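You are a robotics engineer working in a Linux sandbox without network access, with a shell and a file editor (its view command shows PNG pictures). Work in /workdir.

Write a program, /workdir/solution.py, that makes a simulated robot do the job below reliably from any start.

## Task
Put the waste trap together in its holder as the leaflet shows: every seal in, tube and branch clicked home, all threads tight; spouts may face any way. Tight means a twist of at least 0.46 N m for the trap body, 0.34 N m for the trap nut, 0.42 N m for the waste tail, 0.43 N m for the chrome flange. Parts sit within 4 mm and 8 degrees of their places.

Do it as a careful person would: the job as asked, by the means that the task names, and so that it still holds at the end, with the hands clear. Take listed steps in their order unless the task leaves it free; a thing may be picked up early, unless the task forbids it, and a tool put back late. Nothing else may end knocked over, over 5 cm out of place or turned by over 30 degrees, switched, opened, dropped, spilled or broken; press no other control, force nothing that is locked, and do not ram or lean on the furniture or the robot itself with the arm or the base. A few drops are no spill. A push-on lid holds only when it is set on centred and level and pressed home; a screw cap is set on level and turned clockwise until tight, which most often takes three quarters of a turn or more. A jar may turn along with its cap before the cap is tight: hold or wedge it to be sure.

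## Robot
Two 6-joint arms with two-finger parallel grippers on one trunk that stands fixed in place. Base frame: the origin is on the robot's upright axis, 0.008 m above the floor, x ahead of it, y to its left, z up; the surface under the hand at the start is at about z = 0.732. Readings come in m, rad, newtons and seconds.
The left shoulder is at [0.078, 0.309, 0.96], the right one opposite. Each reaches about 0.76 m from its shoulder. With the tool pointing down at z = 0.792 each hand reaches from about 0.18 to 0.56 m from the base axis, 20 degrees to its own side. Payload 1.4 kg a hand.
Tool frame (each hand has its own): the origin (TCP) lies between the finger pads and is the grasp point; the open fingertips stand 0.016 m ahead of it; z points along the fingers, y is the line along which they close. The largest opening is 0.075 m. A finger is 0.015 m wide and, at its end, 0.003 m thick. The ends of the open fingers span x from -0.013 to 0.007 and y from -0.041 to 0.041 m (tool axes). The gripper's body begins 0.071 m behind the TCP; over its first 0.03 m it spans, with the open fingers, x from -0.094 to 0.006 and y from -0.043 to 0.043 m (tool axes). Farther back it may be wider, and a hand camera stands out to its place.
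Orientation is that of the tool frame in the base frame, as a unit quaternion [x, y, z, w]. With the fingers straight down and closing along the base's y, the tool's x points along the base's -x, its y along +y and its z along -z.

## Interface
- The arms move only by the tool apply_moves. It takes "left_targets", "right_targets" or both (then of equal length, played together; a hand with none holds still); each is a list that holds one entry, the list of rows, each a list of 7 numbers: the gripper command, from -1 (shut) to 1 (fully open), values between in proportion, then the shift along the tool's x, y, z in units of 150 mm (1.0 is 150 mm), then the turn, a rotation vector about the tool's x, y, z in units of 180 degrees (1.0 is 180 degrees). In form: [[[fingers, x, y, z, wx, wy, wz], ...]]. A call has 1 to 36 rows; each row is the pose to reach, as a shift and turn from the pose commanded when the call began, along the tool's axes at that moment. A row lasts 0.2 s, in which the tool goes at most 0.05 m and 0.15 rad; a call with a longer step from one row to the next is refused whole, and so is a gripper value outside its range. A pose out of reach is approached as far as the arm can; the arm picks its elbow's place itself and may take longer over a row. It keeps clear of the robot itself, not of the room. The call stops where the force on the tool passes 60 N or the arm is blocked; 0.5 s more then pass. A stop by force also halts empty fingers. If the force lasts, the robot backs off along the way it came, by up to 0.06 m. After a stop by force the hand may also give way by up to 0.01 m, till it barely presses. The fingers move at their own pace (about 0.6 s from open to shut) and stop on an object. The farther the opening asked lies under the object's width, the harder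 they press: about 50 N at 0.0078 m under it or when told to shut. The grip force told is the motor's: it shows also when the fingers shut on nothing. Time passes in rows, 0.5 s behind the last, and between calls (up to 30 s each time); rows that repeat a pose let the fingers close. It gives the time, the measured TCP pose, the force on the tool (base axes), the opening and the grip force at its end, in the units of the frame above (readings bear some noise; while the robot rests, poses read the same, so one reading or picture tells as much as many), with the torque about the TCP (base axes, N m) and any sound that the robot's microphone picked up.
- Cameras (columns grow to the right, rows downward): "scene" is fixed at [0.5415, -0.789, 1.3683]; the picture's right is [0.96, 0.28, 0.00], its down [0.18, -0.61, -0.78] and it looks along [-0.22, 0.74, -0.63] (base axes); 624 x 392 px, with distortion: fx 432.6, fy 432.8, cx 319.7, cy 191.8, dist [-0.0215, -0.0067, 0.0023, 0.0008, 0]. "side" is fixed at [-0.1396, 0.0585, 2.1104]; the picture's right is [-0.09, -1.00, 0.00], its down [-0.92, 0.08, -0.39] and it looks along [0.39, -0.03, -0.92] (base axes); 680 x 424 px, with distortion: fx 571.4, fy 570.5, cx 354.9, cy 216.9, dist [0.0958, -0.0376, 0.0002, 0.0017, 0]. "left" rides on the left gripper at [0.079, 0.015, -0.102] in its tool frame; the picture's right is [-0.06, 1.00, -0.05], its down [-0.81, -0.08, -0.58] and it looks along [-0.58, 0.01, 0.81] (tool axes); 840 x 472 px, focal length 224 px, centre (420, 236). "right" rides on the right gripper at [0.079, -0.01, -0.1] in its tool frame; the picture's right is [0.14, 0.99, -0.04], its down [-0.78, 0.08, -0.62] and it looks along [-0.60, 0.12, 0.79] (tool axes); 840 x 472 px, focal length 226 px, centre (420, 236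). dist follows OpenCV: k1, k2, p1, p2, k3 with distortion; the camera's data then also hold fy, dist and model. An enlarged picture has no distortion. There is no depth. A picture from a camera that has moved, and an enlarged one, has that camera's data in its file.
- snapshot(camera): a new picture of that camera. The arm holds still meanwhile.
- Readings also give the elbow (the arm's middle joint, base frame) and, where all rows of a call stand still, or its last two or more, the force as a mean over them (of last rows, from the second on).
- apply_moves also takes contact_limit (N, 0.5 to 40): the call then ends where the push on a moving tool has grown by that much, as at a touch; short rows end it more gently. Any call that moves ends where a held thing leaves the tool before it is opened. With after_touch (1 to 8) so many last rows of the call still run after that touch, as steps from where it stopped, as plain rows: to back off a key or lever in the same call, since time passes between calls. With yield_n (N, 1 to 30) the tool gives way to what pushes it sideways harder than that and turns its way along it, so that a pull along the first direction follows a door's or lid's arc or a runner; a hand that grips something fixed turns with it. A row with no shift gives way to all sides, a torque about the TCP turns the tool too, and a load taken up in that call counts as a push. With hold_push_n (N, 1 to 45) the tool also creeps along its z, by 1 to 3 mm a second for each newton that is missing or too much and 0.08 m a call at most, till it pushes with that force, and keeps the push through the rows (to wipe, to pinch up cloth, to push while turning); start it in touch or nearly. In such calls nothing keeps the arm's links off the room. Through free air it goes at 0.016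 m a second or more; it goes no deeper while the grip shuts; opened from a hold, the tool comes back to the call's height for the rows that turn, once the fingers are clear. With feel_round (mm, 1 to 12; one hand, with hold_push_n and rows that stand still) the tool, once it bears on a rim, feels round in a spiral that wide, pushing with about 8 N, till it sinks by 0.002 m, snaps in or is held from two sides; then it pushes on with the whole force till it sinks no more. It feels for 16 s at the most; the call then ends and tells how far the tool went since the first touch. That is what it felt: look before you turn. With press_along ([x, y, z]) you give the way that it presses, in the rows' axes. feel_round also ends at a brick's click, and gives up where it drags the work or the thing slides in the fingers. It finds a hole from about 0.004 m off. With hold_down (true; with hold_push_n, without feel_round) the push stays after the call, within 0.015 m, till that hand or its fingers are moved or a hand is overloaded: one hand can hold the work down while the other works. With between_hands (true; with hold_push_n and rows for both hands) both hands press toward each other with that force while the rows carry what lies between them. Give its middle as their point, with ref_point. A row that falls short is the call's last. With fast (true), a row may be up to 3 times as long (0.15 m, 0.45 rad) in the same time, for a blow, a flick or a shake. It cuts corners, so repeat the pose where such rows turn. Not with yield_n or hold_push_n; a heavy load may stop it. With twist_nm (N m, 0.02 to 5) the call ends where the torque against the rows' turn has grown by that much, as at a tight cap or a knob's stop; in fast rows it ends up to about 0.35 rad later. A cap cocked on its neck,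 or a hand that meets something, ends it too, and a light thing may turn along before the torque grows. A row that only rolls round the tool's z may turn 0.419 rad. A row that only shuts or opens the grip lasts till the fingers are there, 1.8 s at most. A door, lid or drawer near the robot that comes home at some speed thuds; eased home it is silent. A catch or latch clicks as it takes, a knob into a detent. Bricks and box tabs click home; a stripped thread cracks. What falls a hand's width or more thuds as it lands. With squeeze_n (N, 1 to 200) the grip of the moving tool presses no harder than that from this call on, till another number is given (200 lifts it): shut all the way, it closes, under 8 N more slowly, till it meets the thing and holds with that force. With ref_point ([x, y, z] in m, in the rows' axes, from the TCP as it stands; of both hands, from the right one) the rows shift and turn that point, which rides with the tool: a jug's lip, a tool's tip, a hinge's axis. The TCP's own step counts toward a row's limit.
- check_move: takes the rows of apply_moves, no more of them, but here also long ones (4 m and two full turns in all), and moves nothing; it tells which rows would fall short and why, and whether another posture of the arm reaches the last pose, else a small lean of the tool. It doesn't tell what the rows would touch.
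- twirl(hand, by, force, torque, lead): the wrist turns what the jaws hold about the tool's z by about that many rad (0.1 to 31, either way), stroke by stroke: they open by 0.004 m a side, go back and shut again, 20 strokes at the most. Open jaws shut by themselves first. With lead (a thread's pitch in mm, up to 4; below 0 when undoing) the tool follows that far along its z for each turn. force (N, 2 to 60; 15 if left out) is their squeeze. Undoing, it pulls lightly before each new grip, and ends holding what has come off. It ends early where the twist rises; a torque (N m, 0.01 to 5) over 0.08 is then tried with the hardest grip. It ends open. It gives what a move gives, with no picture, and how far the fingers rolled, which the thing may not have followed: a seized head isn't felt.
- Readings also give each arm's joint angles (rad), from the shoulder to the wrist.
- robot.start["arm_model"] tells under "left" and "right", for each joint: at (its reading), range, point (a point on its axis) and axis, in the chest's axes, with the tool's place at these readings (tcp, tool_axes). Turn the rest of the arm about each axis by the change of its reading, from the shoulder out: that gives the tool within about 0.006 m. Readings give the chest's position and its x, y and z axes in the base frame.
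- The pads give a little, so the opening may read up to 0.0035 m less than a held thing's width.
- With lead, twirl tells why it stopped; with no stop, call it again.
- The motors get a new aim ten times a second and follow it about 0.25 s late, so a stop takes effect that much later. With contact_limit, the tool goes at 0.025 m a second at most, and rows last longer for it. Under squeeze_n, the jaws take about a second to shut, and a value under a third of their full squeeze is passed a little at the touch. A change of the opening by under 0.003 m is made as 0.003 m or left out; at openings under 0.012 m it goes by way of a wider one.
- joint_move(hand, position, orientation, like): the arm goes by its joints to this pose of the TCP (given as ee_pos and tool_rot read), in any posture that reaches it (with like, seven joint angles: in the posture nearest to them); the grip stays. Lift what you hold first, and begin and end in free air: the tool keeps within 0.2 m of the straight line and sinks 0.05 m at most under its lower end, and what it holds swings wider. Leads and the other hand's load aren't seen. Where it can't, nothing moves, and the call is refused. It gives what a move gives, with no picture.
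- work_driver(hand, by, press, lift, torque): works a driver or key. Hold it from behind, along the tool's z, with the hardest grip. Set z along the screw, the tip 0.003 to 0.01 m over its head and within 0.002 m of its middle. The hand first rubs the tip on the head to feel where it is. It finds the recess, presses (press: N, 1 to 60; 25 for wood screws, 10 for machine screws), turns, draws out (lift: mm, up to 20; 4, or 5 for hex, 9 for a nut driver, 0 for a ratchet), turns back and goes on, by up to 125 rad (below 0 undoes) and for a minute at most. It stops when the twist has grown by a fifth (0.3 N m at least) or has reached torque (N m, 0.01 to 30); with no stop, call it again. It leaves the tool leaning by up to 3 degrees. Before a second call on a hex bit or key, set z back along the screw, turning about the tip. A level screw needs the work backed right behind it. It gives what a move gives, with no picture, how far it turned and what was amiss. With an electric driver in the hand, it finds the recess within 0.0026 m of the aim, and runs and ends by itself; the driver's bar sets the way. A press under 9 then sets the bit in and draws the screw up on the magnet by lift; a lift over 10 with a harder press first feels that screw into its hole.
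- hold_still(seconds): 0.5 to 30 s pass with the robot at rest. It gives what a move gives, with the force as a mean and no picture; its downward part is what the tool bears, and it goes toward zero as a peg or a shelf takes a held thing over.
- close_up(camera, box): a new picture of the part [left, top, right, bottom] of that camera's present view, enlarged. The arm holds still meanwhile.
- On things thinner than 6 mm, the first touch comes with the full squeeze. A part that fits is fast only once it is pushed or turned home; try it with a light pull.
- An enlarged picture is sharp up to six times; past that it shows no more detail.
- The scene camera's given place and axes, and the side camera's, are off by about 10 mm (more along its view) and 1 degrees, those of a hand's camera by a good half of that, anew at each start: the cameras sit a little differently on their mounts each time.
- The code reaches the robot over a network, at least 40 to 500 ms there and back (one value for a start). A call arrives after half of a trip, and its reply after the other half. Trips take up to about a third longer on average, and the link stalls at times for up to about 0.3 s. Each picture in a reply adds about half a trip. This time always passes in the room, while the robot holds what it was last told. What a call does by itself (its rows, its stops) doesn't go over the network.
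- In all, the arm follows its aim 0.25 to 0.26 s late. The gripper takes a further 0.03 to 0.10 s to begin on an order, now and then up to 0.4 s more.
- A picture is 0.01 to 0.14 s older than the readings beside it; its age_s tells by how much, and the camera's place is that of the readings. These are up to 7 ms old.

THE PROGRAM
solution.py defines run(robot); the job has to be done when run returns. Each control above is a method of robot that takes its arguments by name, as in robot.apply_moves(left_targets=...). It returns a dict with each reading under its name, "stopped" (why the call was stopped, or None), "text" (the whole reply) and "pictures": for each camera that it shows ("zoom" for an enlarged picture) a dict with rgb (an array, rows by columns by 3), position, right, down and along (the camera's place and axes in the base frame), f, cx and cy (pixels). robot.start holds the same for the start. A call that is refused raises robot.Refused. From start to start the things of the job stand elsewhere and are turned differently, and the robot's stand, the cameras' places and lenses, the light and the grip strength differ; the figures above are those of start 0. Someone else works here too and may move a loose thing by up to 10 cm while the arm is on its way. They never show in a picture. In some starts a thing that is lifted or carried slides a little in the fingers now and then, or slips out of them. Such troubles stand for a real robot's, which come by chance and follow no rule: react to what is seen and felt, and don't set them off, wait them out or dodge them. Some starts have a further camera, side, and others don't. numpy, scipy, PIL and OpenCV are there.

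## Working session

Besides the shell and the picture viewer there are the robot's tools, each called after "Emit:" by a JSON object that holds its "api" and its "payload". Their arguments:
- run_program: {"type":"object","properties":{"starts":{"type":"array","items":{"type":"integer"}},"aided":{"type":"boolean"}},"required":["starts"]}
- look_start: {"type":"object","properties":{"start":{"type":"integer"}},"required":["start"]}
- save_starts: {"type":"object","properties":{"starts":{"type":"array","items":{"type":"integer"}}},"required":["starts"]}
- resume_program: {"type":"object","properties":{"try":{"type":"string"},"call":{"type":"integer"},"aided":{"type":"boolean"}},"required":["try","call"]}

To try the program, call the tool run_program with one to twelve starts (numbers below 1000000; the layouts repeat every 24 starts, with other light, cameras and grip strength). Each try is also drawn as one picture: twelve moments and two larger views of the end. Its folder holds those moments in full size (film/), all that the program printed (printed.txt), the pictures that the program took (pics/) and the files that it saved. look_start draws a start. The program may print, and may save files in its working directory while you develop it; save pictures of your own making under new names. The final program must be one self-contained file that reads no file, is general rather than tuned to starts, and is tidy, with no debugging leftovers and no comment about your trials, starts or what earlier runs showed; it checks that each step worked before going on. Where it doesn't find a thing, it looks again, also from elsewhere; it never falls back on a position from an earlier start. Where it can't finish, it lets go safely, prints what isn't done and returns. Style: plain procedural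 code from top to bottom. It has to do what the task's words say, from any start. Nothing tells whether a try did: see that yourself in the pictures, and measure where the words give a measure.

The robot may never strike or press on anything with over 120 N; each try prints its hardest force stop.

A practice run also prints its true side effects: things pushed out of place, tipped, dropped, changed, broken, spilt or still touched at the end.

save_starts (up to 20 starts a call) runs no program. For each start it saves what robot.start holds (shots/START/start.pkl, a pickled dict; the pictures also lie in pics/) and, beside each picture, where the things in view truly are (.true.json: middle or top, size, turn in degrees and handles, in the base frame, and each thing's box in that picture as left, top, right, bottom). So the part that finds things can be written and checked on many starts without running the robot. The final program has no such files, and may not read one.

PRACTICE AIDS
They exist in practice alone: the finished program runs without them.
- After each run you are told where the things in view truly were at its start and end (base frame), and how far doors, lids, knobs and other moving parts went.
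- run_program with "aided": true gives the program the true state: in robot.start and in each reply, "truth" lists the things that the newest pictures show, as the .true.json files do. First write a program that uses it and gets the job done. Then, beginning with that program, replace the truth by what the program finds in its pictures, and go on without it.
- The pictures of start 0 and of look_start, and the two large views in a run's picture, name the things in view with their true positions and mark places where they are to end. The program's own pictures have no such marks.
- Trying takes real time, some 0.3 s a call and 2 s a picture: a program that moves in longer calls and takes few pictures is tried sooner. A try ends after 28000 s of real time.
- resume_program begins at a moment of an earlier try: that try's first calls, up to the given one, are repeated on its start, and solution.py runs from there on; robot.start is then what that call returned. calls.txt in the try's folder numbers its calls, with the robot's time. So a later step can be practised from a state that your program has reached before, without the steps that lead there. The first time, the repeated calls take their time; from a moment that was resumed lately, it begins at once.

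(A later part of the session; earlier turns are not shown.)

```bash
cd /workdir && cat src/e_fit.py src/f_cal.py src/i_survey.py src/j_work.py
```

```text
def section(name):
    return np.array(SECTIONS[name], float) * MM


def height_of(name):
    return section(name)[:, 1].max()


def radius_of(name):
    return section(name)[:, 0].max()


def solid(name, foot, axis=UP):
    return dict(name=name, foot=np.array(foot, float), axis=np.array(axis, float), spout=np.zeros(3))


def middle_of(part):
    return part["foot"] + part["axis"] * height_of(part["name"]) / 2


def across_axes(axis):
    first = unit(np.cross(axis, [0.6, 0.8, 0.0] if abs(axis[2]) > 0.5 else UP))
    return first, np.cross(axis, first)


def box_around(part, margin):
    first, second = across_axes(part["axis"])
    angles = np.arange(8)[:, None] * np.pi / 4
    rim = (radius_of(part["name"]) + margin) * (np.cos(angles) * first + np.sin(angles) * second)
    return part["foot"] + np.r_[rim - margin * part["axis"], rim + (height_of(part["name"]) + margin) * part["axis"]]


def cylinders_of(part):
    """Cylinders (foot, axis, radius, length) that enclose a part and its spout."""
    shapes = [(part["foot"], part["axis"], radius_of(part["name"]), height_of(part["name"]))]
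    if part["spout"].any():
        height, radius, reach = SPOUTS[part["name"]]
        shapes.append((part["foot"] + height * part["axis"] + 0.02 * part["spout"], part["spout"], radius, reach - 0.02))
    return shapes


def cylinder_distance(points, foot, axis, radius, length):
    offset = points - foot
    along = offset @ axis
    out = np.sqrt(np.maximum(np.einsum("...i,...i", offset, offset) - along ** 2, 0)) - radius
    beyond = np.abs(along - length / 2) - length / 2
    return np.hypot(np.maximum(out, 0), np.maximum(beyond, 0)) + np.minimum(np.maximum(out, beyond), 0)


# ---------------------------------------------------------------- fitting a part's edges to a picture

def inside_part(part, points):
    filled = world.setdefault("filled", {})
    if part["name"] not in filled:
        corners = np.int32(np.round(section(part["name"]) / (0.1 * MM)))
        filled[part["name"]] = cv2.erode(cv2.fillPoly(np.zeros((800, 400), np.uint8), [corners + 2], 1), np.ones((5, 5))) > 0
    offset = points - part["foot"]
    height = offset @ part["axis"]
    radius = np.sqrt(np.maximum((offset ** 2).sum(-1) - height ** 2, 0))
    return filled[part["name"]][np.clip(height * 1e4 + 2.5, 0, 799).astype(int), np.clip(radius * 1e4 + 2.5, 5, 399).astype(int)]


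def behind_hand(view, points):
    position, axes, _ = arm_at(view["hand"], view["q"])
    start = (points - position) @ axes
    way = (view["place"] - position) @ axes - start
    half = view["gap"] / 2
    pieces = [[(0, -side, 0, -half), (0, side, 0.35, half + 0.009), (1, 0, 0, 0.008), (0, 0, 1, 0.017), (-1, 0, 1, 0.019)]
              for side in (-1, 1)]
    pieces.append([(0, 0, 1, -0.055), (1, 0, 0, 0.014), (0, 1, 0, 0.07), (0, -1, 0, 0.07), (-1, 0, 0, 0.1)])
    hidden = np.zeros(len(points), bool)
    for planes in map(np.array, pieces):
        slope = way @ planes[:, :3].T
        meet = (planes[:, 3] - start @ planes[:, :3].T) / np.where(np.abs(slope) < 1e-9, 1e-9, slope)
        hidden |= np.where(slope < 0, meet, 0).max(1) < np.where(slope >= 0, meet, 1).min(1)
    return hidden


def in_picture(view, points, border=3):
    pixels = project(view, points)
    return ((pixels > border) & (pixels < np.array(view["rgb"].shape[1::-1]) - 1 - border)).all(-1)


def visible_edges(part, view, others=(), spacing=1.5 * MM):
    """Points on the part's rims and flanks that the view can show, and the edges' directions there."""
    corners, axis = section(part["name"]), part["axis"]
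    eye = view["place"] - part["foot"]
    toward = unit(eye - (eye @ axis) * axis)
    sideways, points, directions = np.cross(axis, toward), [], []
    for (radius, height), (next_radius, next_height) in zip(corners, np.roll(corners, -1, axis=0)):
        if radius > 0:
            angles = np.linspace(0, 2 * np.pi, int(2 * np.pi * radius / spacing), endpoint=False)[:, None]
            points.append(height * axis + radius * (np.cos(angles) * toward + np.sin(angles) * sideways))
            directions.append(np.cos(angles) * sideways - np.sin(angles) * toward)
        if radius == next_radius > 0 and next_height - height > 2.5 * MM and eye @ toward > 1.5 * radius:
            heights = np.arange(height + spacing / 4, next_height, spacing / 2)[:, None]
            cos = radius / (eye @ toward)
            for side in (-1, 1):
                points.append(heights * axis + radius * (cos * toward + side * np.sqrt(1 - cos ** 2) * sideways))
                directions.append(axis + 0 * heights)
    points, directions = part["foot"] + np.concatenate(points), np.concatenate(directions)
    keep = in_picture(view, points) & ~behind_hand(view, points)
    points, directions = points[keep], directions[keep]
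    lengths = np.r_[np.arange(0.5, 12, 0.7), np.arange(12, 90, 1.5)][:, None, None] * MM
    sight = points + lengths * unit(view["place"] - points)
    keep = ~np.any([inside_part(thing, sight).any(0) for thing in (part, *others)], axis=0)
    return points[keep], directions[keep]


def edge_normals(view, points, directions):
    along = unit(project(view, points + 0.1 * MM * directions) - project(view, points))
    return along[..., ::-1] * [1, -1]


def edge_tensor(rgb, blur):
    """Products of the colour gradients, (xx, xy, yy) per pixel, in units of the picture's grain."""
    smooth = cv2.GaussianBlur(np.float32(rgb), (0, 0), blur)
    dx, dy = cv2.Scharr(smooth, -1, 1, 0) / 32, cv2.Scharr(smooth, -1, 0, 1) / 32
    tensor = np.stack([(dx * dx).sum(-1), (dx * dy).sum(-1), (dy * dy).sum(-1)], -1)
    return tensor / np.float32(4 * np.median(tensor[::3, ::3, 0] + tensor[::3, ::3, 2]) + 2.0)


def edge_strength(tensor, normals):
    x, y = normals[..., 0], normals[..., 1]
    across = tensor[..., 0] * x * x + 2 * tensor[..., 1] * x * y + tensor[..., 2] * y * y
    along = tensor[..., 0] + tensor[..., 2] - across
    return np.maximum(np.sqrt(np.maximum(across, 0)) - 1.5 * np.sqrt(np.maximum(along, 0)), 0)


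def nearest_edges(view, pixels, normals, reach):
    """For each point, how many pixels along its normal the likeliest edge lies, and how clear that is."""
    if "tensor" not in view:
        view["tensor"] = edge_tensor(view["rgb"], 0.9)
    steps = np.arange(-np.ceil(reach) - 1, np.ceil(reach) + 1.5, 0.5)
    spots = np.float32(pixels[:, None] + steps[:, None] * normals[:, None])
    strength = edge_strength(cv2.remap(view["tensor"], spots, None, cv2.INTER_LINEAR), normals[:, None])
    before, here, after = strength[:, :-2], strength[:, 1:-1], strength[:, 2:]
    clear = np.where((here >= before) & (here > after), here / (here + 2), 0)
    rows, best = np.arange(len(pixels)), (clear * np.exp(-0.7 * (steps[1:-1] / reach) ** 2)).argmax(1)
    before, here, after = before[rows, best], here[rows, best], after[rows, best]
    return steps[1:-1][best] + 0.25 * np.clip((after - before) / np.maximum(2 * here - before - after, 1e-6), -1, 1), clear[rows, best]


def pixels_per_metre(view, point):
    return view["f"] / ((point - view["place"]) @ view["axes"][:, 2])


def moved(part, shift, rotation=np.zeros(3), pivot=None):
    pivot, matrix = middle_of(part) if pivot is None else pivot, turn(rotation)
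    return dict(part, foot=pivot + shift + matrix @ (part["foot"] - pivot), axis=matrix @ part["axis"], spout=matrix @ part["spout"])


def edge_maps(view, shrink):
    """For twelve directions, how much clearer than its surroundings an edge is at each pixel of the shrunk picture."""
    small = cv2.resize(view["rgb"], None, fx=shrink, fy=shrink, interpolation=cv2.INTER_AREA)
    tensor, maps = edge_tensor(small, 0.8), []
    for angle in np.arange(12) * np.pi / 12:
        strength = edge_strength(tensor, np.float32([np.cos(angle), np.sin(angle)]))
        strength = strength / (strength + 2)
        maps.append(cv2.GaussianBlur(strength, (0, 0), 0.8) - cv2.GaussianBlur(strength, (0, 0), 5))
    return maps


def direction_bins(view, points, directions):
    normals = edge_normals(view, points, directions)
    return np.round(np.arctan2(normals[..., 1], normals[..., 0]) * 12 / np.pi).astype(int) % 12


def rough_shift(view, points, directions, sideways, depth):
    """The shift of some edges, within the limits across and along the view, that best covers the picture's edges."""
    if len(points) < 10:
        return np.zeros(3)
    centre = points.mean(0)
    shrink = min(1.0, 2000 / pixels_per_metre(view, centre))
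    reach = int(sideways * shrink * pixels_per_metre(view, centre)) + 1
    maps = [np.pad(one, reach + 40) for one in edge_maps(view, shrink)]
    last_pixel = np.array(maps[0].shape[::-1]) - 2 * reach - 1
    bins, offsets = direction_bins(view, points, directions), np.arange(-reach, reach + 1)
    likely = 1 - 0.2 * (offsets[:, None] ** 2 + offsets ** 2) / reach ** 2
    line, best = unit(centre - view["place"]), (-np.inf, np.zeros(3))
    for farther in np.linspace(-depth, depth, 2 * int(depth / (0.012 * np.linalg.norm(centre - view["place"]))) + 3):
        pixels = np.round((project(view, points + farther * line) + 0.5) * shrink - 0.5).astype(int) + 40
        total = np.zeros_like(likely)
        for (column, row), direction in zip(np.clip(pixels, 0, last_pixel), bins):
            total += maps[direction][row:row + len(offsets), column:column + len(offsets)]
        total *= likely * (1 - 0.1 * (farther / depth) ** 2)
        row, column = np.unravel_index(total.argmax(), total.shape)
        if total.max() > best[0]:
            there = centre + farther * line
            across = view["axes"][:, :2] @ offsets[[column, row]] / (shrink * pixels_per_metre(view, there))
            best = (total.max(), farther * line + across)
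    return best[1]


def fit_edges(sightings, pivot, shift_spread, tilt_spread, reaches=(1.5, 1.0, 0.7, 0.5, 0.4)):
    """Shift and turn about the pivot that bring edges (view, points, directions) onto those in the pictures.

    The third result is the share of the edges that were found.
    """
    spread, total = np.r_[np.broadcast_to(shift_spread, 3), np.broadcast_to(tilt_spread, 3)], np.zeros(6)
    sightings = [sighting for sighting in sightings if len(sighting[1]) >= 10]
    if not sightings:
        return total[:3], total[3:], 0.0
    for reach in reaches:
        matrix, slopes, misses, weights = turn(total[3:]), [], [], []
        for view, points, directions in sightings:
            levers, scale = (points - pivot) @ matrix.T, pixels_per_metre(view, pivot)
            points = pivot + total[:3] + levers
            pixels, normals = project(view, points), edge_normals(view, points, directions @ matrix.T)
            miss, clear = nearest_edges(view, pixels, normals, max(reach * MM * scale, 1.0 + reach))
            slope = np.transpose([((project(view, points + 1e-5 * e) - pixels) * normals).sum(1) * 1e5 for e in np.eye(3)])
            blur = max(0.35 * reach * MM * scale, 0.5)
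            slopes.append(np.c_[slope, np.cross(levers, slope)] / blur)
            misses.append(miss / blur)
            weights.append(clear)
        slopes, misses, weights, step = np.concatenate(slopes), np.concatenate(misses), np.concatenate(weights), np.zeros(6)
        for _ in range(4):
            weighted = slopes * (0.3 * weights / (1 + (misses - slopes @ step) ** 2) ** 2)[:, None]
            step = np.linalg.solve(weighted.T @ slopes + np.diag(spread ** -2.0), weighted.T @ misses - total / spread ** 2)
        total += step
    return total[:3], total[3:], float(np.mean(np.minimum(2 * weights, 1) * (np.abs(misses - slopes @ step) < 1.5)))


def group_edges(parts, view, others, spacing=1.5 * MM):
    edges = [visible_edges(part, view, [p for p in (*parts, *others) if p is not part], spacing) for part in parts]
    return np.concatenate([e[0] for e in edges]), np.concatenate([e[1] for e in edges])


def refine(parts, views, others=(), shift_spread=5 * MM, tilt_spread=0.5 * DEG, **options):
    """Move a rigid group of parts onto the edges in the views. Returns it and the share of its edges that were found."""
    pivot = middle_of(parts[-1])
    sightings = [(view, *group_edges(parts, view, others)) for view in views]
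    shift, rotation, share = fit_edges(sightings, pivot, shift_spread, tilt_spread, **options)
    return [moved(part, shift, rotation, pivot) for part in parts], share


def measure(parts, view, others=(), sideways=8 * MM, depth=8 * MM, tilt_spread=0.5 * DEG):
    """Find a rigid group of parts near where it is expected in a view."""
    shift = rough_shift(view, *group_edges(parts, view, others, 2 * MM), sideways, depth)
    return refine([moved(part, shift) for part in parts], [view], others, tilt_spread=tilt_spread)


# ---------------------------------------------------------------- self-calibration

# Poses from which the left hand looks over the board: x, y, z, azimuth, lean. The right hand mirrors them.
SURVEY_POSES = [(0.33, 0.33, 0.96, 5, 0), (0.40, 0.36, 0.93, 80, -25), (0.47, 0.20, 0.93, 45, 25),
                (0.38, 0.10, 0.91, 55, -15), (0.27, 0.12, 0.90, -15, 0), (0.41, 0.03, 0.91, -30, 10),
                (0.52, 0.15, 0.97, -25, 30), (0.50, 0.10, 0.90, 10, 50), (0.43, 0.20, 0.91, -110, -20), (0.50, 0.36, 0.93, -60, 20)]
PARK = np.array([0.9, -0.1, 1.75, 1.3, 0.0, 0.0])
# An arm's fit: six joint offsets (degrees), its camera's shift (mm) and turn (degrees), and the sag of three joints.
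FIT_SPREAD = np.array([2.0] * 6 + [0.3] * 3 + [0.6] * 3 + [0.6] * 3)
FINGER_OUTLINE = np.array([(6.6, 16.3, -31.3), (6.4, 7.6, -10.3), (6.6, 2.4, 16.3), (5.6, 0, 16.5), (-6.3, 0, 15.8),
                           (-31, 0.8, -12)]) * MM


def park_joints(hand):
    return PARK * [SIDE[hand], 1, 1, 1, 1, 1]


def survey_joints(hand, pose):
    x, y, z, azimuth, lean = pose
    return joints_for(hand, np.array([x, y * SIDE[hand], z]), tool_axes(azimuth * SIDE[hand] * DEG, lean * DEG))


def clear_of_hand(view):
    """A mask of the pixels that do not show the camera's own hand."""
    position, axes, _ = arm_at(view["hand"], view["q"])
    outline = np.array([[0.007, 0.05, 0.025], [0.01, 0.075, -0.06], [0.01, 0.075, -0.14]])
    outline = project(view, position + np.r_[outline, outline[::-1] * [1, -1, 1]] @ axes.T)
    return cv2.fillPoly(np.ones(view["rgb"].shape[:2], np.uint8), [np.int32(outline)], 0)


def features(view):
    gray, mask = cv2.cvtColor(view["rgb"], cv2.COLOR_RGB2GRAY), clear_of_hand(view)
    points, codes = cv2.SIFT_create(2000, contrastThreshold=0.015, enable_precise_upscale=True).detectAndCompute(gray, mask)
    flat = (np.array([point.pt for point in points]) - view["centre"]) / view["f"]
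    return np.c_[flat, np.ones(len(flat))], np.sqrt(codes / codes.sum(1, keepdims=True))


def shared_features(views):
    """Pairs of sight lines, in their cameras' axes, that two views have of one spot."""
    found, pairs = [features(view) for view in views], []
    for i, (lines_i, codes_i) in enumerate(found):
        for j, (lines_j, codes_j) in enumerate(found[:i]):
            distance = 2 - 2 * codes_i @ codes_j.T
            best, (first, second) = distance.argmin(1), np.partition(distance, 1, axis=1)[:, :2].T
            good = (first < 0.62 * second) & (distance.argmin(0)[best] == np.arange(len(best)))
            a, b = lines_i[good], lines_j[best[good]]
            near = np.abs(miss_angles(views[i], views[j], unit(a), unit(b))) < 9 * DEG
            if near.sum() < 20:
                continue
            _, agree = cv2.findEssentialMat(a[near, :2], b[near, :2], np.eye(3), cv2.RANSAC, 0.999, 1.2 / views[i]["f"])
            if agree is not None and agree.sum() >= 15:
                chosen = np.flatnonzero(near)[agree.ravel() > 0]
                chosen = chosen[::1 + len(chosen) // 80]
                pairs.append((i, j, unit(a[chosen]), unit(b[chosen])))
    return pairs


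def miss_angles(one, other, a, b):
    """By what angle sight lines of two views miss each other."""
    base, a, b = unit(other["place"] - one["place"]), a @ one["axes"].T, b @ other["axes"].T
    normal_a, normal_b = np.cross(base, a), np.cross(base, b)
    return (normal_a * b).sum(1) / np.sqrt((normal_a ** 2).sum(1) + (normal_b ** 2).sum(1) + 1e-3)


def robust_fit(residuals, start, spread, scales, step=1e-3):
    """Gauss-Newton with a prior about the start and a Cauchy loss whose scale shrinks."""
    values = np.array(start, float)
    for scale in scales:
        now = residuals(values)
        slopes = np.transpose([(residuals(values + step * e) - now) / step for e in np.eye(len(values))])
        weighted = slopes / (1 + (now / scale) ** 2)[:, None]
        values = values - np.linalg.solve(weighted.T @ slopes + np.diag(spread ** -2.0),
                                          weighted.T @ now + (values - start) / spread ** 2)
    return values


def finger_edges(hand, q, gap):
    position, axes, _ = arm_at(hand, q)
    sides = np.diff(FINGER_OUTLINE, axis=0)
    counts = np.ceil(np.linalg.norm(sides, axis=1) / (1.4 * MM)).astype(int)
    shares = np.concatenate([(np.arange(count) + 0.5) / count for count in counts])[:, None]
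    directions = np.repeat(sides, counts, axis=0)
    points = np.repeat(FINGER_OUTLINE[:-1], counts, axis=0) + shares * directions + [0, gap / 2, 0]
    return position + np.r_[points, points * [1, -1, 1]] @ axes.T, unit(np.r_[directions, directions * [1, -1, 1]]) @ axes.T


def calibrate_mount(view):
    """Find where a camera sits on its hand from the fingers' outline in its picture."""
    hand = view["hand"]
    position, axes, _ = arm_at(hand, view["q"])
    points, directions = finger_edges(hand, view["q"], view["gap"])
    rough = rough_shift(view, points, directions, 22 * MM, 20 * MM)
    shift, _, share = fit_edges([(view, points + rough, directions)], position + rough, 5 * MM, 0.6 * DEG)
    if share > 0.6:
        world[hand]["fit"][6:9] -= (rough + shift) @ axes / MM
    return share > 0.6


def calibrate(views):
    """Fit both arms' joint errors and camera mounts so that the sight lines of all views meet."""
    pairs = shared_features(views)

    def residuals(values):
        for view in views:
            locate_camera(view, values.reshape(2, -1)[HANDS.index(view["hand"])])
        return np.concatenate([miss_angles(views[i], views[j], a, b) for i, j, a, b in pairs]) / (0.25 * DEG)

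    values = robust_fit(residuals, np.concatenate([world[hand]["fit"] for hand in HANDS]), np.tile(FIT_SPREAD, 2), [10, 5, 3, 2, 1, 0.7, 0.5, 0.5])
    for hand, fit in zip(HANDS, values.reshape(2, -1)):
        world[hand]["fit"] = fit
    return np.median(np.abs(residuals(values)))


# ---------------------------------------------------------------- the survey

def survey():
    """Look over the board with both hands, calibrate the arms from these pictures, and find the parts."""
    views = []
    for hand in HANDS:
        go(hand, [park_joints(hand)], gap=0.05)
    for hand in HANDS:
        mounted = False
        for pose in SURVEY_POSES:
            go(hand, [survey_joints(hand, pose)], rest=2)
            views.append(look(hand))
            if not mounted:
                fingers = finger_edges(hand, true_joints(hand), 0.085)[0]
                mounted = calibrate_mount(look(hand, np.r_[fingers, fingers + 0.02 * true_pose(hand)[1][:, 2]]))
        go(hand, [park_joints(hand)])
    calibrate([locate_camera(view) for view in views])
    find_board(views)
    find_parts(views)
    board = world["board"]
    for hand in HANDS:
        for far in (0.11, -0.09):
            spot, taken = board["centre"] + board["axes"] @ [far, 0.32 * SIDE[hand], 0], []
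            for _ in range(2):
                taken += view_from_above(hand, spot, taken)
            views += taken
    calibrate(views)
    find_board(views)
    find_parts(views)
    return views


# ---------------------------------------------------------------- picking up

def others_than(*names):
    return [part for name, part in world["parts"].items() if name not in names]


def nearby(part, names=()):
    return [other for other in others_than(part["name"], *names) if np.linalg.norm(other["foot"] - part["foot"]) < 0.13]


def into_tool(part, position, axes):
    return moved(part, -position, turn_vector(axes.T), position)


def out_of_tool(load, position, axes):
    return moved(load, position, turn_vector(axes), np.zeros(3))


def rise_of(name):
    """Height of a fitted part's foot over the cup's."""
    return rise_of(SEATS[name][0]) + SEATS[name][1] * MM if name in SEATS else 0.0


def stack():
    return [world["parts"][name] for name in world["fitted"]]


def stack_top():
    return max((part["foot"] + height_of(part["name"]) * part["axis"] for part in stack()), key=lambda top: top[2])


def seat_of(name):
    base = world["parts"][SEATS[name][0]]
    return base["foot"] + SEATS[name][1] * MM * base["axis"]


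def plan_fitting(part):
    """The cheapest way to carry a part from where it lies onto the trap: cost, hand and hold."""
    name, options = part["name"], []
    for hand in HANDS:
        for load in ways_to_hold(name, range(0, 56, 5)):
            cost = fitting_spin(hand, load)[0] + (load["lean"] / (30 * DEG) - 0.5) ** 2
            options.append((cost + best_grasp(hand, load, part)[0] if cost < np.inf else cost, hand, load))
    return min(options, key=lambda option: option[0])


def fitting_spin(hand, load):
    top = stack_top()
    depth = 0.0 if load["name"] in RUBBER else (top - seat_of(load["name"]))[2]
    return best_spin(hand, load, top - depth * UP, depth + 0.015, ignore=world["fitted"])


def see_load(hand, view):
    """Measure where the held part sits in the fingers."""
    pose = arm_at(hand, view["q"])[:2]
    (held,), share = measure([out_of_tool(world[hand]["load"], *pose)], view, (), 6 * MM, 6 * MM, 5 * DEG)
    world[hand]["load"] = into_tool(held, *pose)
    return share


def see_stack(view, others=()):
    """Measure where the top of the trap stands for the hand that looks."""
    parts = stack()
    upper = [part for part in parts if (stack_top() - middle_of(part))[2] < 0.05]
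    found, share = measure(upper, view, others, 10 * MM, 10 * MM)
    for part in parts:
        world["parts"][part["name"]] = moved(part, middle_of(found[-1]) - middle_of(upper[-1]))
    return share


def pick(hand, load):
    name = load["name"]
    part = world["parts"][name]
    _, pose, spin = best_grasp(hand, load, part)
    take_turn(hand)
    travel(hand, joints_holding(hand, load, pose["foot"] + hover_height(pose) * UP, spin, pose["axis"]), gap=opening_for(name), rest=2)
    (part,), share = measure([part], look(hand, box_around(part, 0.012)), nearby(part), 0.012, 0.012, 3 * DEG)
    world["parts"][name] = part
    path = [joints_holding(hand, load, part["foot"] + rise * UP, spin, part["axis"]) for rise in (0.05, 0.02, 0.008, 0)]
    go(hand, path[1:], speed=0.5)
    settle(hand, path[-1], 1 * MM, 2)
    command(hand, [], gap=0, rest=1, squeeze_n=SQUEEZE.get(name, 200))
    world[hand]["load"] = dict(load, spout=part["spout"] @ true_pose(hand)[1])
    del world["parts"][name]
    go(hand, path[2::-1], speed=0.5, rest=1)


SQUEEZE = {}
```

```bash
cd /workdir && cat src/g_find.py src/h_plan.py
```

```text
# ---------------------------------------------------------------- finding the board and the parts

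CELL = 1.5 * MM
WORK_AREA = np.array([[0.14, -0.58], [0.84, 0.62]])


def cell_places(area, z=0.0):
    x, y = (np.arange(low, high, CELL, dtype=np.float32) for low, high in area.T)
    return np.stack(np.broadcast_arrays(x[:, None], y, np.float32(z)), -1)


def from_above(view, picture, area, z):
    """A picture laid onto the level plane at height z, as cells of the area (rows along x)."""
    steps = np.array([[0, CELL, 0], [CELL, 0, 0], [*area[0], z] - view["place"]]) @ view["axes"]
    lens = np.array([[view["f"], 0, view["centre"][0]], [0, view["f"], view["centre"][1]], [0, 0, 1]])
    size = [len(np.arange(low, high, CELL)) for low, high in area.T[::-1]]
    return cv2.warpPerspective(picture, lens @ steps.T, size, flags=cv2.INTER_LINEAR | cv2.WARP_INVERSE_MAP,
                               borderMode=cv2.BORDER_REPLICATE)


def view_weights(views, area, z):
    """How much each view counts for each cell: near and steep views count most."""
    weights = []
    for view in views:
        sight = cell_places(area, z) - np.float32(view["place"])
        distance = np.linalg.norm(sight, axis=-1)
        shown = from_above(view, np.pad(clear_of_hand(view)[4:-4, 4:-4], 4), area, z) * (sight @ view["axes"][:, 2] > 0)
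        weights.append(shown * (sight[..., 2] / distance) ** 2 * np.minimum(0.25 / distance, 1))
    return np.float32(weights / (np.sum(weights, axis=0) + 0.05))


def greenness(view):
    red, green, blue = np.moveaxis(cv2.GaussianBlur(np.float32(view["rgb"]), (0, 0), 0.7), -1, 0)
    return np.clip((np.log((green + 10) / (red + 10)) - 0.24) / 0.12, 0, 1) * (green > 0.85 * blue)


def green_share(views, area, z):
    """For each cell at height z, the share of the views that see the green board behind it."""
    return sum(weight * from_above(view, greenness(view), area, z) for view, weight in zip(views, view_weights(views, area, z)))


def level_edges(views, weights, area, z):
    """The edges on which the views agree at height z, as cosine and sine of their doubled direction."""
    total = 0
    for view, weight in zip(views, weights):
        flat = cv2.GaussianBlur(np.float32(from_above(view, view["rgb"], area, z)), (0, 0), 0.6)
        dx, dy = cv2.Scharr(flat, -1, 0, 1), cv2.Scharr(flat, -1, 1, 0)
        xx, xy, yy = (np.einsum("ijk,ijk->ij", a, b) for a, b in ((dx, dx), (dx, dy), (dy, dy)))
        total = total + np.stack([xx - yy, 2 * xy]) * (weight / (xx + yy + (32 * 14) ** 2))
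    return total


def open_rims(name, flipped):
    """Radius, height and visible share of the rims that a standing part shows from above."""
    corners = section(name)
    ways = heading(np.arange(12) * np.pi / 6) * 0.6 + UP * (-0.8 if flipped else 0.8)
    sight = (corners @ [[1, 0, 0], [0, 0, 1]])[:, None] + np.arange(0.5, 60)[:, None, None, None] * MM * ways
    shares = 1 - inside_part(solid(name, np.zeros(3)), sight).any(0).mean(1)
    return [(radius, height_of(name) - height if flipped else height, share)
            for (radius, height), share in zip(corners, shares) if radius > 5 * MM and share > 0.3]


def standing_scores(views, area, feet, flipped=False):
    """For each (name, height of its lower end), a map of how well its rims fit the edges about each cell."""
    weights, levels = view_weights(views, area, feet[0][1] + 0.03), {}
    x, y = np.mgrid[-22:23, -22:23] * CELL
    for name, foot in feet:
        total, mass = 0, 0
        for radius, height, share in open_rims(name, flipped):
            level = round((foot + height) / (3 * MM))
            if level not in levels:
                levels[level] = level_edges(views, weights, area, level * 3 * MM)
            band = share * np.clip(1 - np.abs(np.hypot(x, y) - radius) / CELL, 0, 1)
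            total += sum(cv2.filter2D(edges, -1, band * wave(2 * np.arctan2(y, x))) for edges, wave in zip(levels[level], (np.cos, np.sin)))
            mass += share * band.sum()
        yield total / np.float32(mass)


def peaks(score, area, count):
    """The places and values of a map's highest local maxima."""
    rows, columns = np.nonzero((score == cv2.dilate(score, np.ones((15, 15)))) & (score > 0))
    best = np.argsort(-score[rows, columns])[:count]
    return [(area[0] + CELL * np.array([rows[i], columns[i]]), score[rows[i], columns[i]]) for i in best]


def board_outline(views, z):
    green = cv2.morphologyEx(np.uint8(green_share(views, WORK_AREA, z) > 0.35), cv2.MORPH_OPEN, np.ones((7, 7)))
    outline = max(cv2.findContours(green, cv2.RETR_EXTERNAL, cv2.CHAIN_APPROX_SIMPLE)[0], key=cv2.contourArea)
    return WORK_AREA[0] + CELL * cv2.boxPoints(cv2.minAreaRect(outline))[:, ::-1]


def find_board(views):
    """The board's middle, axes and height; the height is the one at which the seals on their bars are sharpest."""
    heights = np.arange(0.723, 0.785, 3 * MM)
    corners = board_outline(views, heights.mean())
    area = np.array([corners.min(0) - 0.05, corners.max(0) + 0.05])
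    scores = [score.max() for score in standing_scores(views, area, [(name, z + BAR_HEIGHT) for z in heights for name in RINGS])]
    z = heights[ndimage.gaussian_filter1d(np.reshape(scores, (len(heights), -1)).sum(1), 1).argmax()]
    corners = board_outline(views, z)
    along = unit(np.r_[max(np.diff(corners, axis=0), key=np.linalg.norm), 0])
    along *= np.sign(along[1])
    world["board"] = dict(centre=np.r_[corners.mean(0), z], axes=np.transpose([np.cross(along, UP), along, UP]), area=area)


def best_views(views, part, count):
    """The views that show a part from nearest by and most steeply."""
    def worth(view):
        sight, box = view["place"] - middle_of(part), box_around(part, 0)
        return np.mean(in_picture(view, box) & ~behind_hand(view, box)) ** 3 * sight[2] / (sight @ sight)

    return [view for view in sorted(views, key=worth, reverse=True)[:count] if worth(view) > 0.1]


def sample(view, picture, points, *more):
    pixels = np.clip(np.round(project(view, points)), 0, np.array(view["rgb"].shape[1::-1]) - 1).astype(int)
    return picture[(pixels[..., 1], pixels[..., 0], *more)]


def tint(colours):
    """Red against green, blue against green, and brightness, all as logarithms."""
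    red, green, blue = np.moveaxis(np.log(np.float32(colours) + 10), -1, 0)
    return np.stack([red - green, blue - green, green], -1)


def colour_match(name, views, points):
    """From 0 to 1, how much the points look like the part in the views."""
    mean, spread = TINTS.get(name, WHITE)
    return np.mean([np.exp(-0.5 * (((tint(sample(view, view["rgb"], points)) - mean) / spread) ** 2).sum(-1))
                    for view in views], axis=0)


def points_within(part):
    cache = world.setdefault("within", {})
    if part["name"] not in cache:
        points = np.random.default_rng(0).uniform([-0.03, -0.03, 0], [0.03, 0.03, 0.07], (30000, 3))
        cache[part["name"]] = points[inside_part(solid(part["name"], np.zeros(3)), points)][:120]
    return part["foot"] + cache[part["name"]] @ [*across_axes(part["axis"]), part["axis"]]


def edge_match(part, views, shifts):
    """For each shift of a part, how well its edges cover those in the views."""
    total = np.zeros(len(shifts))
    for view in views:
        if "maps" not in view:
            view["maps"] = np.stack([np.int8(127 * one) for one in edge_maps(view, 1.0)], -1)
        points, directions = visible_edges(part, view, spacing=3 * MM)
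        if len(points):
            total += sample(view, view["maps"], points + shifts[:, None], direction_bins(view, points, directions)).mean(1) / 127
    return total / len(views)


def judge(part, views, step=CELL):
    """Shift a guess to where it fits best, and score it by its rims, its other edges and its colour."""
    steps = step * np.arange(-3, 4)
    shifts = np.stack(np.meshgrid(steps, steps, [-2 * MM, 0, 2 * MM]), -1).reshape(-1, 3)
    edges = edge_match(part, views, shifts)
    part = moved(part, shifts[edges.argmax()])
    colour = colour_match(part["name"], views, points_within(part)).mean()
    return dict(part, score=(part.get("rims", 3 * edges.max()) + 3 * edges.max()) * colour)


def board_height():
    return world["board"]["centre"][2]


def beyond_board(points):
    """How far points lie outside the board's outline; negative inside."""
    offset = (points - world["board"]["centre"]) @ world["board"]["axes"]
    return (np.abs(offset[..., :2]) - BOARD_HALF).max(-1)


def standing_guesses(feet, views, area, flipped=False):
    guesses = []
    for (name, z), scores in zip(feet, standing_scores(views, area, feet, flipped)):
        ranked = []
        for place, rims in peaks(scores, area, 40):
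            guess = dict(solid(name, [*place, z + flipped * height_of(name)], -UP if flipped else UP), rims=rims)
            near = best_views(views, guess, 6)
            if near and beyond_board(guess["foot"]) < 0.04:
                ranked.append((rims * colour_match(name, near, points_within(guess)).mean(), guess, near))
        guesses += [judge(guess, near) for _, guess, near in sorted(ranked, key=lambda entry: -entry[0])[:6]]
    return guesses


def lying_guesses(name, views, area, known):
    """Guesses for a part that lies on its side, where its colour shows and no known part is."""
    cells = cell_places(area, board_height() + radius_of(name))
    match = sum(weight * colour_match(name, [view], cells) for view, weight in zip(views, view_weights(views, area, cells[0, 0, 2])))
    match *= beyond_board(cells) < 0.03
    for shape in (shape for part in known for shape in cylinders_of(part)):
        match *= cylinder_distance(cells, *shape) > 3 * MM
    guesses = []
    for place, _ in peaks(cv2.GaussianBlur(np.float32(match), (0, 0), 8), area, 5):
        middle = np.r_[place, cells[0, 0, 2]]
        angles = np.arange(0, 180 if name == "dip tube" else 360, 12) * DEG
        tries = [solid(name, middle - axis * height_of(name) / 2, axis) for axis in heading(angles)]
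        near = best_views(views, tries[0], 5)
        if near:
            best = max((judge(guess, near, 2 * CELL) for guess in tries), key=lambda guess: guess["score"])
            tries = [moved(best, along * best["axis"], UP * angle * DEG) for angle in (-8, -4, 0, 4, 8) for along in (-0.008, 0, 0.008)]
            guesses.append(max((judge(guess, near) for guess in tries), key=lambda guess: guess["score"]))
    return guesses


def share_out(guesses, known):
    """Choose among the guesses so that each part has its own place and the scores add up highest."""
    def same_place(one, other):
        return np.linalg.norm((middle_of(one) - middle_of(other))[:2]) < 0.033

    sites, names = [], sorted({guess["name"] for guess in guesses})
    for guess in sorted(guesses, key=lambda guess: -guess["score"]):
        if not any(same_place(guess, part) for part in known):
            site = next((site for site in sites if same_place(guess, next(iter(site.values())))), None)
            if site is None:
                sites.append(site := {})
            site.setdefault(guess["name"], guess)
    scores = np.reshape([site[name]["score"] if name in site else 0 for site in sites for name in names], (len(sites), len(names)))
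    return [sites[i][names[j]] for i, j in zip(*linear_sum_assignment(-scores)) if scores[i, j] > 0.08]


def with_spout(part, views):
    """Add the direction of a part's spout: the one in which all views show its colour."""
    views, (first, second) = best_views(views, part, 6), across_axes(part["axis"])
    if part["name"] not in SPOUTS or not views:
        return part
    height, radius, reach = SPOUTS[part["name"]]
    angles = np.arange(0, 360, 5)[:, None] * DEG
    ways = np.cos(angles) * first + np.sin(angles) * second
    points = np.array([part["foot"] + far * ways + (height + up * radius) * part["axis"] + aside * radius * np.cross(part["axis"], ways)
                       for far in np.linspace(0.032, reach - 0.002, 5) for aside, up in ((0, 0), (-0.7, 0), (0.7, 0), (0, 0.7), (0, -0.7))])
    match = np.sort([colour_match(part["name"], [view], points) for view in views], axis=0)[:4].mean((0, 1))
    return dict(part, spout=ways[ndimage.gaussian_filter1d(match, 1, mode="wrap").argmax()])


def find_parts(views):
    area = world["board"]["area"]
    feet = [(name, board_height() + BAR_HEIGHT * (name in RINGS)) for name in SECTIONS if name != "dip tube"]
    parts = [with_spout(part, views) for part in share_out(standing_guesses(feet, views, area), [])]
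    parts += share_out(lying_guesses("dip tube", views, area, parts), parts)
    world["parts"] = {part["name"]: part for part in parts}
    world["bars"] = [part for part in parts if part["name"] in RINGS]


# ---------------------------------------------------------------- keeping clear of things

# Spheres (x, y, z, radius) in mm along the tool's axes; a finger's y counts from its pad.
FINGER_SPHERES = np.array([(x, radius - 0.3, z, radius) for z, radius, xs in [
    (14.5, 1.5, (5, 0, -5)), (8, 2.5, (4.5, -4, -11)), (0, 3.5, (3.5, -7, -17)), (-12, 5, (2.5, -12, -26)),
    (-28, 9, (0, -19, -38)), (-48, 13, (-3, -28, -53)), (-70, 15, (-5, -40, -72))] for x in xs]) * MM
HAND_SPHERES = np.array([(-19, 20, -90, 30), (-19, -20, -90, 30), (-69, 20, -90, 30), (-69, -20, -90, 30), (-44, 0, -125, 46),
                         (-44, 0, -166, 48), (20, 0, -120, 24), (50, 0, -114, 22)]) * MM
PINCH = np.array([0.0, 0.0, 0.008])  # the spot between the pads through which a held part's axis runs


def load_spheres(load):
    name, (first, second) = load["name"], across_axes(load["axis"])
    angles, size = np.arange(10)[:, None] * np.pi / 5, min(6 * MM, height_of(name) / 2)
    rim = (radius_of(name) - size) * (np.cos(angles) * first + np.sin(angles) * second)
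    spheres = [np.c_[load["foot"] + rim + height * load["axis"], np.full(10, size)] for height in (size, height_of(name) - size)]
    return np.vstack(spheres + [np.r_[foot + axis * (length - radius / 2), 1.2 * radius] for foot, axis, radius, length in cylinders_of(load)[1:]])


def box_distance(points, half):
    outside = np.abs(points) - half
    return np.linalg.norm(np.maximum(outside, 0), axis=-1) + np.minimum(outside.max(-1), 0)


def room_distance(points, ignore):
    """Distance from the parts, their bars, the holder, the leaflet, what stands beside the board, and the robot's trunk."""
    board, along = world["board"], world["board"]["axes"][:, 1]
    shapes = [shape for part in world["parts"].values() for shape in cylinders_of(part)[part["name"] in ignore:]]
    for ring_place in world["bars"]:
        half = radius_of(ring_place["name"]) + 5 * MM
        shapes.append((ring_place["foot"] - 6 * MM * UP - half * along, along, 7.5 * MM, 2 * half))
    local = (points - board["centre"]) @ board["axes"]
    far, aside, high = local[..., 0], np.abs(local[..., 1]), local[..., 2]
    nearest = np.minimum.reduce([
        box_distance(local - [0.0425, 0, 0], [0.05, 0.05, 0.016]),
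        np.maximum.reduce([0.47 * (high + 0.011) - 0.88 * (far - 0.194), aside - 0.25, high - 0.27]),
        np.maximum.reduce([0.8 * high - 0.6 * (far - 0.21), 0.2 - far, high - 0.27]),
        np.maximum.reduce([0.85 * (high - 0.015) - 0.53 * (aside - 0.405), 0.405 - aside, -0.12 - far, high - 0.2]),
        box_distance(points - [0, 0, 0.82], [0.172, 0.47, 0.043])])
    for shape in shapes:
        nearest = np.minimum(nearest, cylinder_distance(points, *shape))
    return nearest


def clearance(hand, q, gap, load=None, ignore=()):
    """How near the arm at joint angles q, and what it holds, come to anything."""
    position, axes, joints = arm_at(hand, q)
    finger = FINGER_SPHERES + [0, gap / 2, 0, 0]
    low = np.vstack([finger, finger * [1, -1, 1, 1]] + ([load_spheres(load)] if load else []))
    lens, frame = world[hand]["mount"]
    camera = [np.r_[lens + world[hand]["fit"][6:9] * MM - behind * frame[:, 2], 18 * MM] for behind in (7 * MM, 26 * MM)]
    local = np.vstack([low, HAND_SPHERES, *camera])
    forearm = np.array([[0, 0, 1, 0], [0, 0.25, 0.75, 0], [0, 0.5, 0.5, 0]]) @ joints
    centres = np.concatenate([position[..., None, :] + local[:, :3] @ np.swapaxes(axes, -1, -2), forearm], -2)
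    radii = np.r_[local[:, 3], 0.05, 0.045, 0.045]
    over_board = centres[..., 2] - board_height() - radii
    over_board[..., :len(low)] = 5 * (over_board[..., :len(low)] + 6 * MM)  # fingers and load may come down to the board
    return np.minimum(room_distance(centres, ignore) - radii, over_board).min(-1)


def travel(hand, goal, gap=None, ignore=(), **options):
    """Move to true joint angles on a path that keeps clear of everything."""
    start, state, rng = true_joints(hand), world[hand], np.random.default_rng(0)
    gap = state["gap"] if gap is None else gap

    def free(q):
        return clearance(hand, q, max(gap, state["gap"]), state["load"], ignore)

    def raised(q, count):
        position, axes, _ = arm_at(hand, q)
        shifts = rng.uniform(0.01, 0.2, (count, 1)) * UP - rng.uniform(-0.02, 0.16, (count, 1)) * heading(q[0])
        return joints_for(hand, position + shifts, np.broadcast_to(axes, (count, 3, 3)))

    def costs(vias):
        corners = np.concatenate([np.broadcast_to(start, vias[:, :1].shape), vias, np.broadcast_to(goal, vias[:, :1].shape)], 1)
        path = np.concatenate([np.linspace(corners[:, i], corners[:, i + 1], 10 + 8 * (i == 1), axis=1) for i in range(3)], 1)
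        places = arm_at(hand, path)[0]
        wanted = np.minimum.reduce([np.full(path.shape[:2], 0.025)] + [
            min(free(end), 0.025) - 0.002 + 0.25 * np.linalg.norm(places - arm_at(hand, end)[0], axis=-1) for end in (start, goal)])
        lacking = np.maximum(wanted - free(path), 0).max(1)
        astray = np.maximum(beyond_board(places) + 0.04, 0).mean(1) * (state["load"] is not None)
        return lacking, 200 * lacking + np.linalg.norm(np.diff(places, axis=1), axis=-1).sum(1) + 10 * astray

    vias = np.linspace(start, goal, 4)[None, 1:3]
    if costs(vias)[0][0] > 0:
        middle = raised((start + goal) / 2, 30)
        vias = np.concatenate([vias, np.stack([middle, (middle + 3 * goal) / 4], 1), np.stack([raised(start, 70), raised(goal, 70)], 1)])
        vias = np.clip(vias, JOINT_LOW + 0.08, JOINT_HIGH - 0.08)
        vias = vias[[costs(vias)[1].argmin()]]
    return go(hand, [*vias[0], goal], gap=gap, **options)


def park(hand):
    if np.abs(true_joints(hand) - park_joints(hand)).max() > 0.15:
        travel(hand, park_joints(hand))


def take_turn(hand):
    """Only one arm is over the board at a time."""
    park(HANDS[hand == "left"])


# ---------------------------------------------------------------- choosing grasps and viewpoints

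# Where a part is held: height of the fingertips over its foot, and its width there. Rubber seals are held by the wall.
GRIPS = {name: (height * MM, width * MM) for name, (height, width) in {
    "black cup seal": (-1.5, 3.6), "trap body": (52, 41.3), "dip tube": (48, 32), "red pipe seal": (-1, 3.4),
    "yellow slip ring": (-4.5, 40), "trap nut": (6, 50.8), "hose branch": (42.5, 41.4), "blue washer": (-4.5, 51),
    "waste tail": (23, 38.8), "overflow collar": (4, 51), "orange sink seal": (0, 6.9), "chrome flange": (15, 58),
    "basin stopper": (16, 15)}.items()}
RUBBER = ("black cup seal", "red pipe seal", "orange sink seal")
EITHER_WAY_UP = (*RINGS, "dip tube", "overflow collar")


def opening_for(name):
    return min(FULL_GAP, GRIPS[name][1] + (11 if name in RUBBER else 22) * MM)


def as_held(name, lean, side=0):
    """A part in the tool's frame when the fingers lean by that much against its axis; a seal stands out to one side."""
    axis = np.array([-np.sin(lean), 0, -np.cos(lean)])
    height = GRIPS[name][0] + 6.6 * MM * abs(np.sin(lean)) + 8 * MM * np.cos(lean)
    aside = side * (radius_of(name) - GRIPS[name][1] / 2)
    return dict(solid(name, PINCH - height * axis + [0, aside, 0], axis), lean=lean, side=side)


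def ways_to_hold(name, leans):
    return [as_held(name, lean * DEG, side) for lean in leans for side in ((-1, 1) if name in RUBBER else (0,))]


def tilted_to(axis):
    """The shortest turn from upright to the axis."""
    return turn(unit(np.cross(UP, axis) + [1e-9, 0, 0]) * np.arccos(np.clip(axis[2], -1, 1)))


def joints_holding(hand, load, foot, spin, axis=UP):
    """Joint angles that bring a held part to a place; spin is the tool's azimuth about the part's axis."""
    across = unit(np.array([0, 1, 0]) - load["axis"][1] * load["axis"])
    axes = tilted_to(axis) @ turn(np.multiply.outer(spin, UP)) @ np.array([np.cross(across, load["axis"]), across, load["axis"]])
    position = foot - axes @ load["foot"]
    return joints_for(hand, position, np.broadcast_to(axes, (*position.shape, 3)))


def strain(hand, q, gap, load=None, ignore=()):
    """A cost for joint angles: high near obstacles and joint limits, infinite where the arm cannot be."""
    room = np.minimum(joint_room(q), joint_room(q - world[hand]["fit"][:6] * DEG))
    cost, possible = np.full(room.shape, np.inf), room > 0.03
    if possible.any():
        free = clearance(hand, q[possible], gap, load, ignore)
        cost[possible] = (np.where(free > -2 * MM, 4 * np.exp(-np.maximum(free, -0.01) / (3.5 * MM)), np.inf)
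                          + 2 * np.exp(-room[possible] / 0.1) + 0.3 * q[possible][:, 4] ** 2 + 0.1 * q[possible][:, 5] ** 2)
    return cost


SPINS = np.arange(-180, 180, 8) * DEG


def best_spin(hand, load, foot, rise, axis=UP, ignore=(), carried=False):
    """Cost and spin of the best way to hold a part at a place and at some height above it."""
    feet = foot + np.array([0, 0.5, 1])[:, None, None] * rise * UP
    q = joints_holding(hand, load, feet, SPINS, axis)
    cost = strain(hand, q, opening_for(load["name"]), load if carried else None, (load["name"], *ignore)).max(0)
    return cost.min(), SPINS[cost.argmin()]


def hover_height(part):
    """How far over its grasp the hand first looks at a part."""
    top = box_around(part, 0)[:, 2].max()
    return 0.03 + max(0.0, top - (part["foot"] + GRIPS[part["name"]][0] * part["axis"])[2])


def best_grasp(hand, load, part):
    """The best way to get a part as it lies into this hold: cost, the pose that it is taken to have, and spin."""
    poses = [(0.0, part)]
    if abs(part["axis"][2]) < 0.7:
        poses += [(abs(angle) / 10, moved(part, 0, angle * DEG * UP)) for angle in (-28, -14, 14, 28)]
        if part["name"] in EITHER_WAY_UP:
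            poses += [(cost, turned_over(pose)) for cost, pose in poses]
    elif 0 < part["axis"][2] < np.cos(3 * DEG):
        poses.append((np.arccos(part["axis"][2]) / (10 * DEG), moved(part, 0, -turn_vector(tilted_to(part["axis"])))))
    options = []
    for extra, pose in poses:
        cost, spin = best_spin(hand, load, pose["foot"], hover_height(pose), pose["axis"])
        options.append((cost + extra, pose, spin))
    return min(options, key=lambda option: option[0])


def turned_over(part):
    return dict(part, foot=part["foot"] + height_of(part["name"]) * part["axis"], axis=-part["axis"])


def view_from_above(hand, spot, taken=()):
    """Take a wide picture of a spot from a steep and near viewpoint that differs from those of the views taken."""
    rng = np.random.default_rng(len(taken))
    axes = tool_axes(rng.uniform(-np.pi, np.pi, 6000), rng.uniform(-30, 40, 6000) * DEG)
    position = spot + rng.uniform([-0.2, -0.2, 0.11], [0.15, 0.2, 0.2], (6000, 3))
    place, frame = world[hand]["mount"]
    sight = spot - position - axes @ place
    seen = np.einsum("ni,nij->nj", unit(sight), axes @ frame)
    q = joints_for(hand, position, axes)
    usable = (joint_room(q) > 0.12) & (np.abs(seen[:, 0]) < 0.45) & (seen[:, 1] < -0.15) & (seen[:, 1] > -0.5)
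    q, sight = q[usable], sight[usable]
    worth = -unit(sight)[:, 2] - 2 * np.linalg.norm(sight, axis=1) - 100 * (clearance(hand, q, world[hand]["gap"]) < 0.02)
    for view in taken:
        worth -= 0.6 * np.exp(-(np.linalg.norm(unit(sight) - unit(spot - view["place"]), axis=1) / 0.45) ** 2)
    if worth.max(initial=-100) < -50:
        return []
    take_turn(hand)
    travel(hand, q[worth.argmax()], rest=2)
    return [look(hand)]
```

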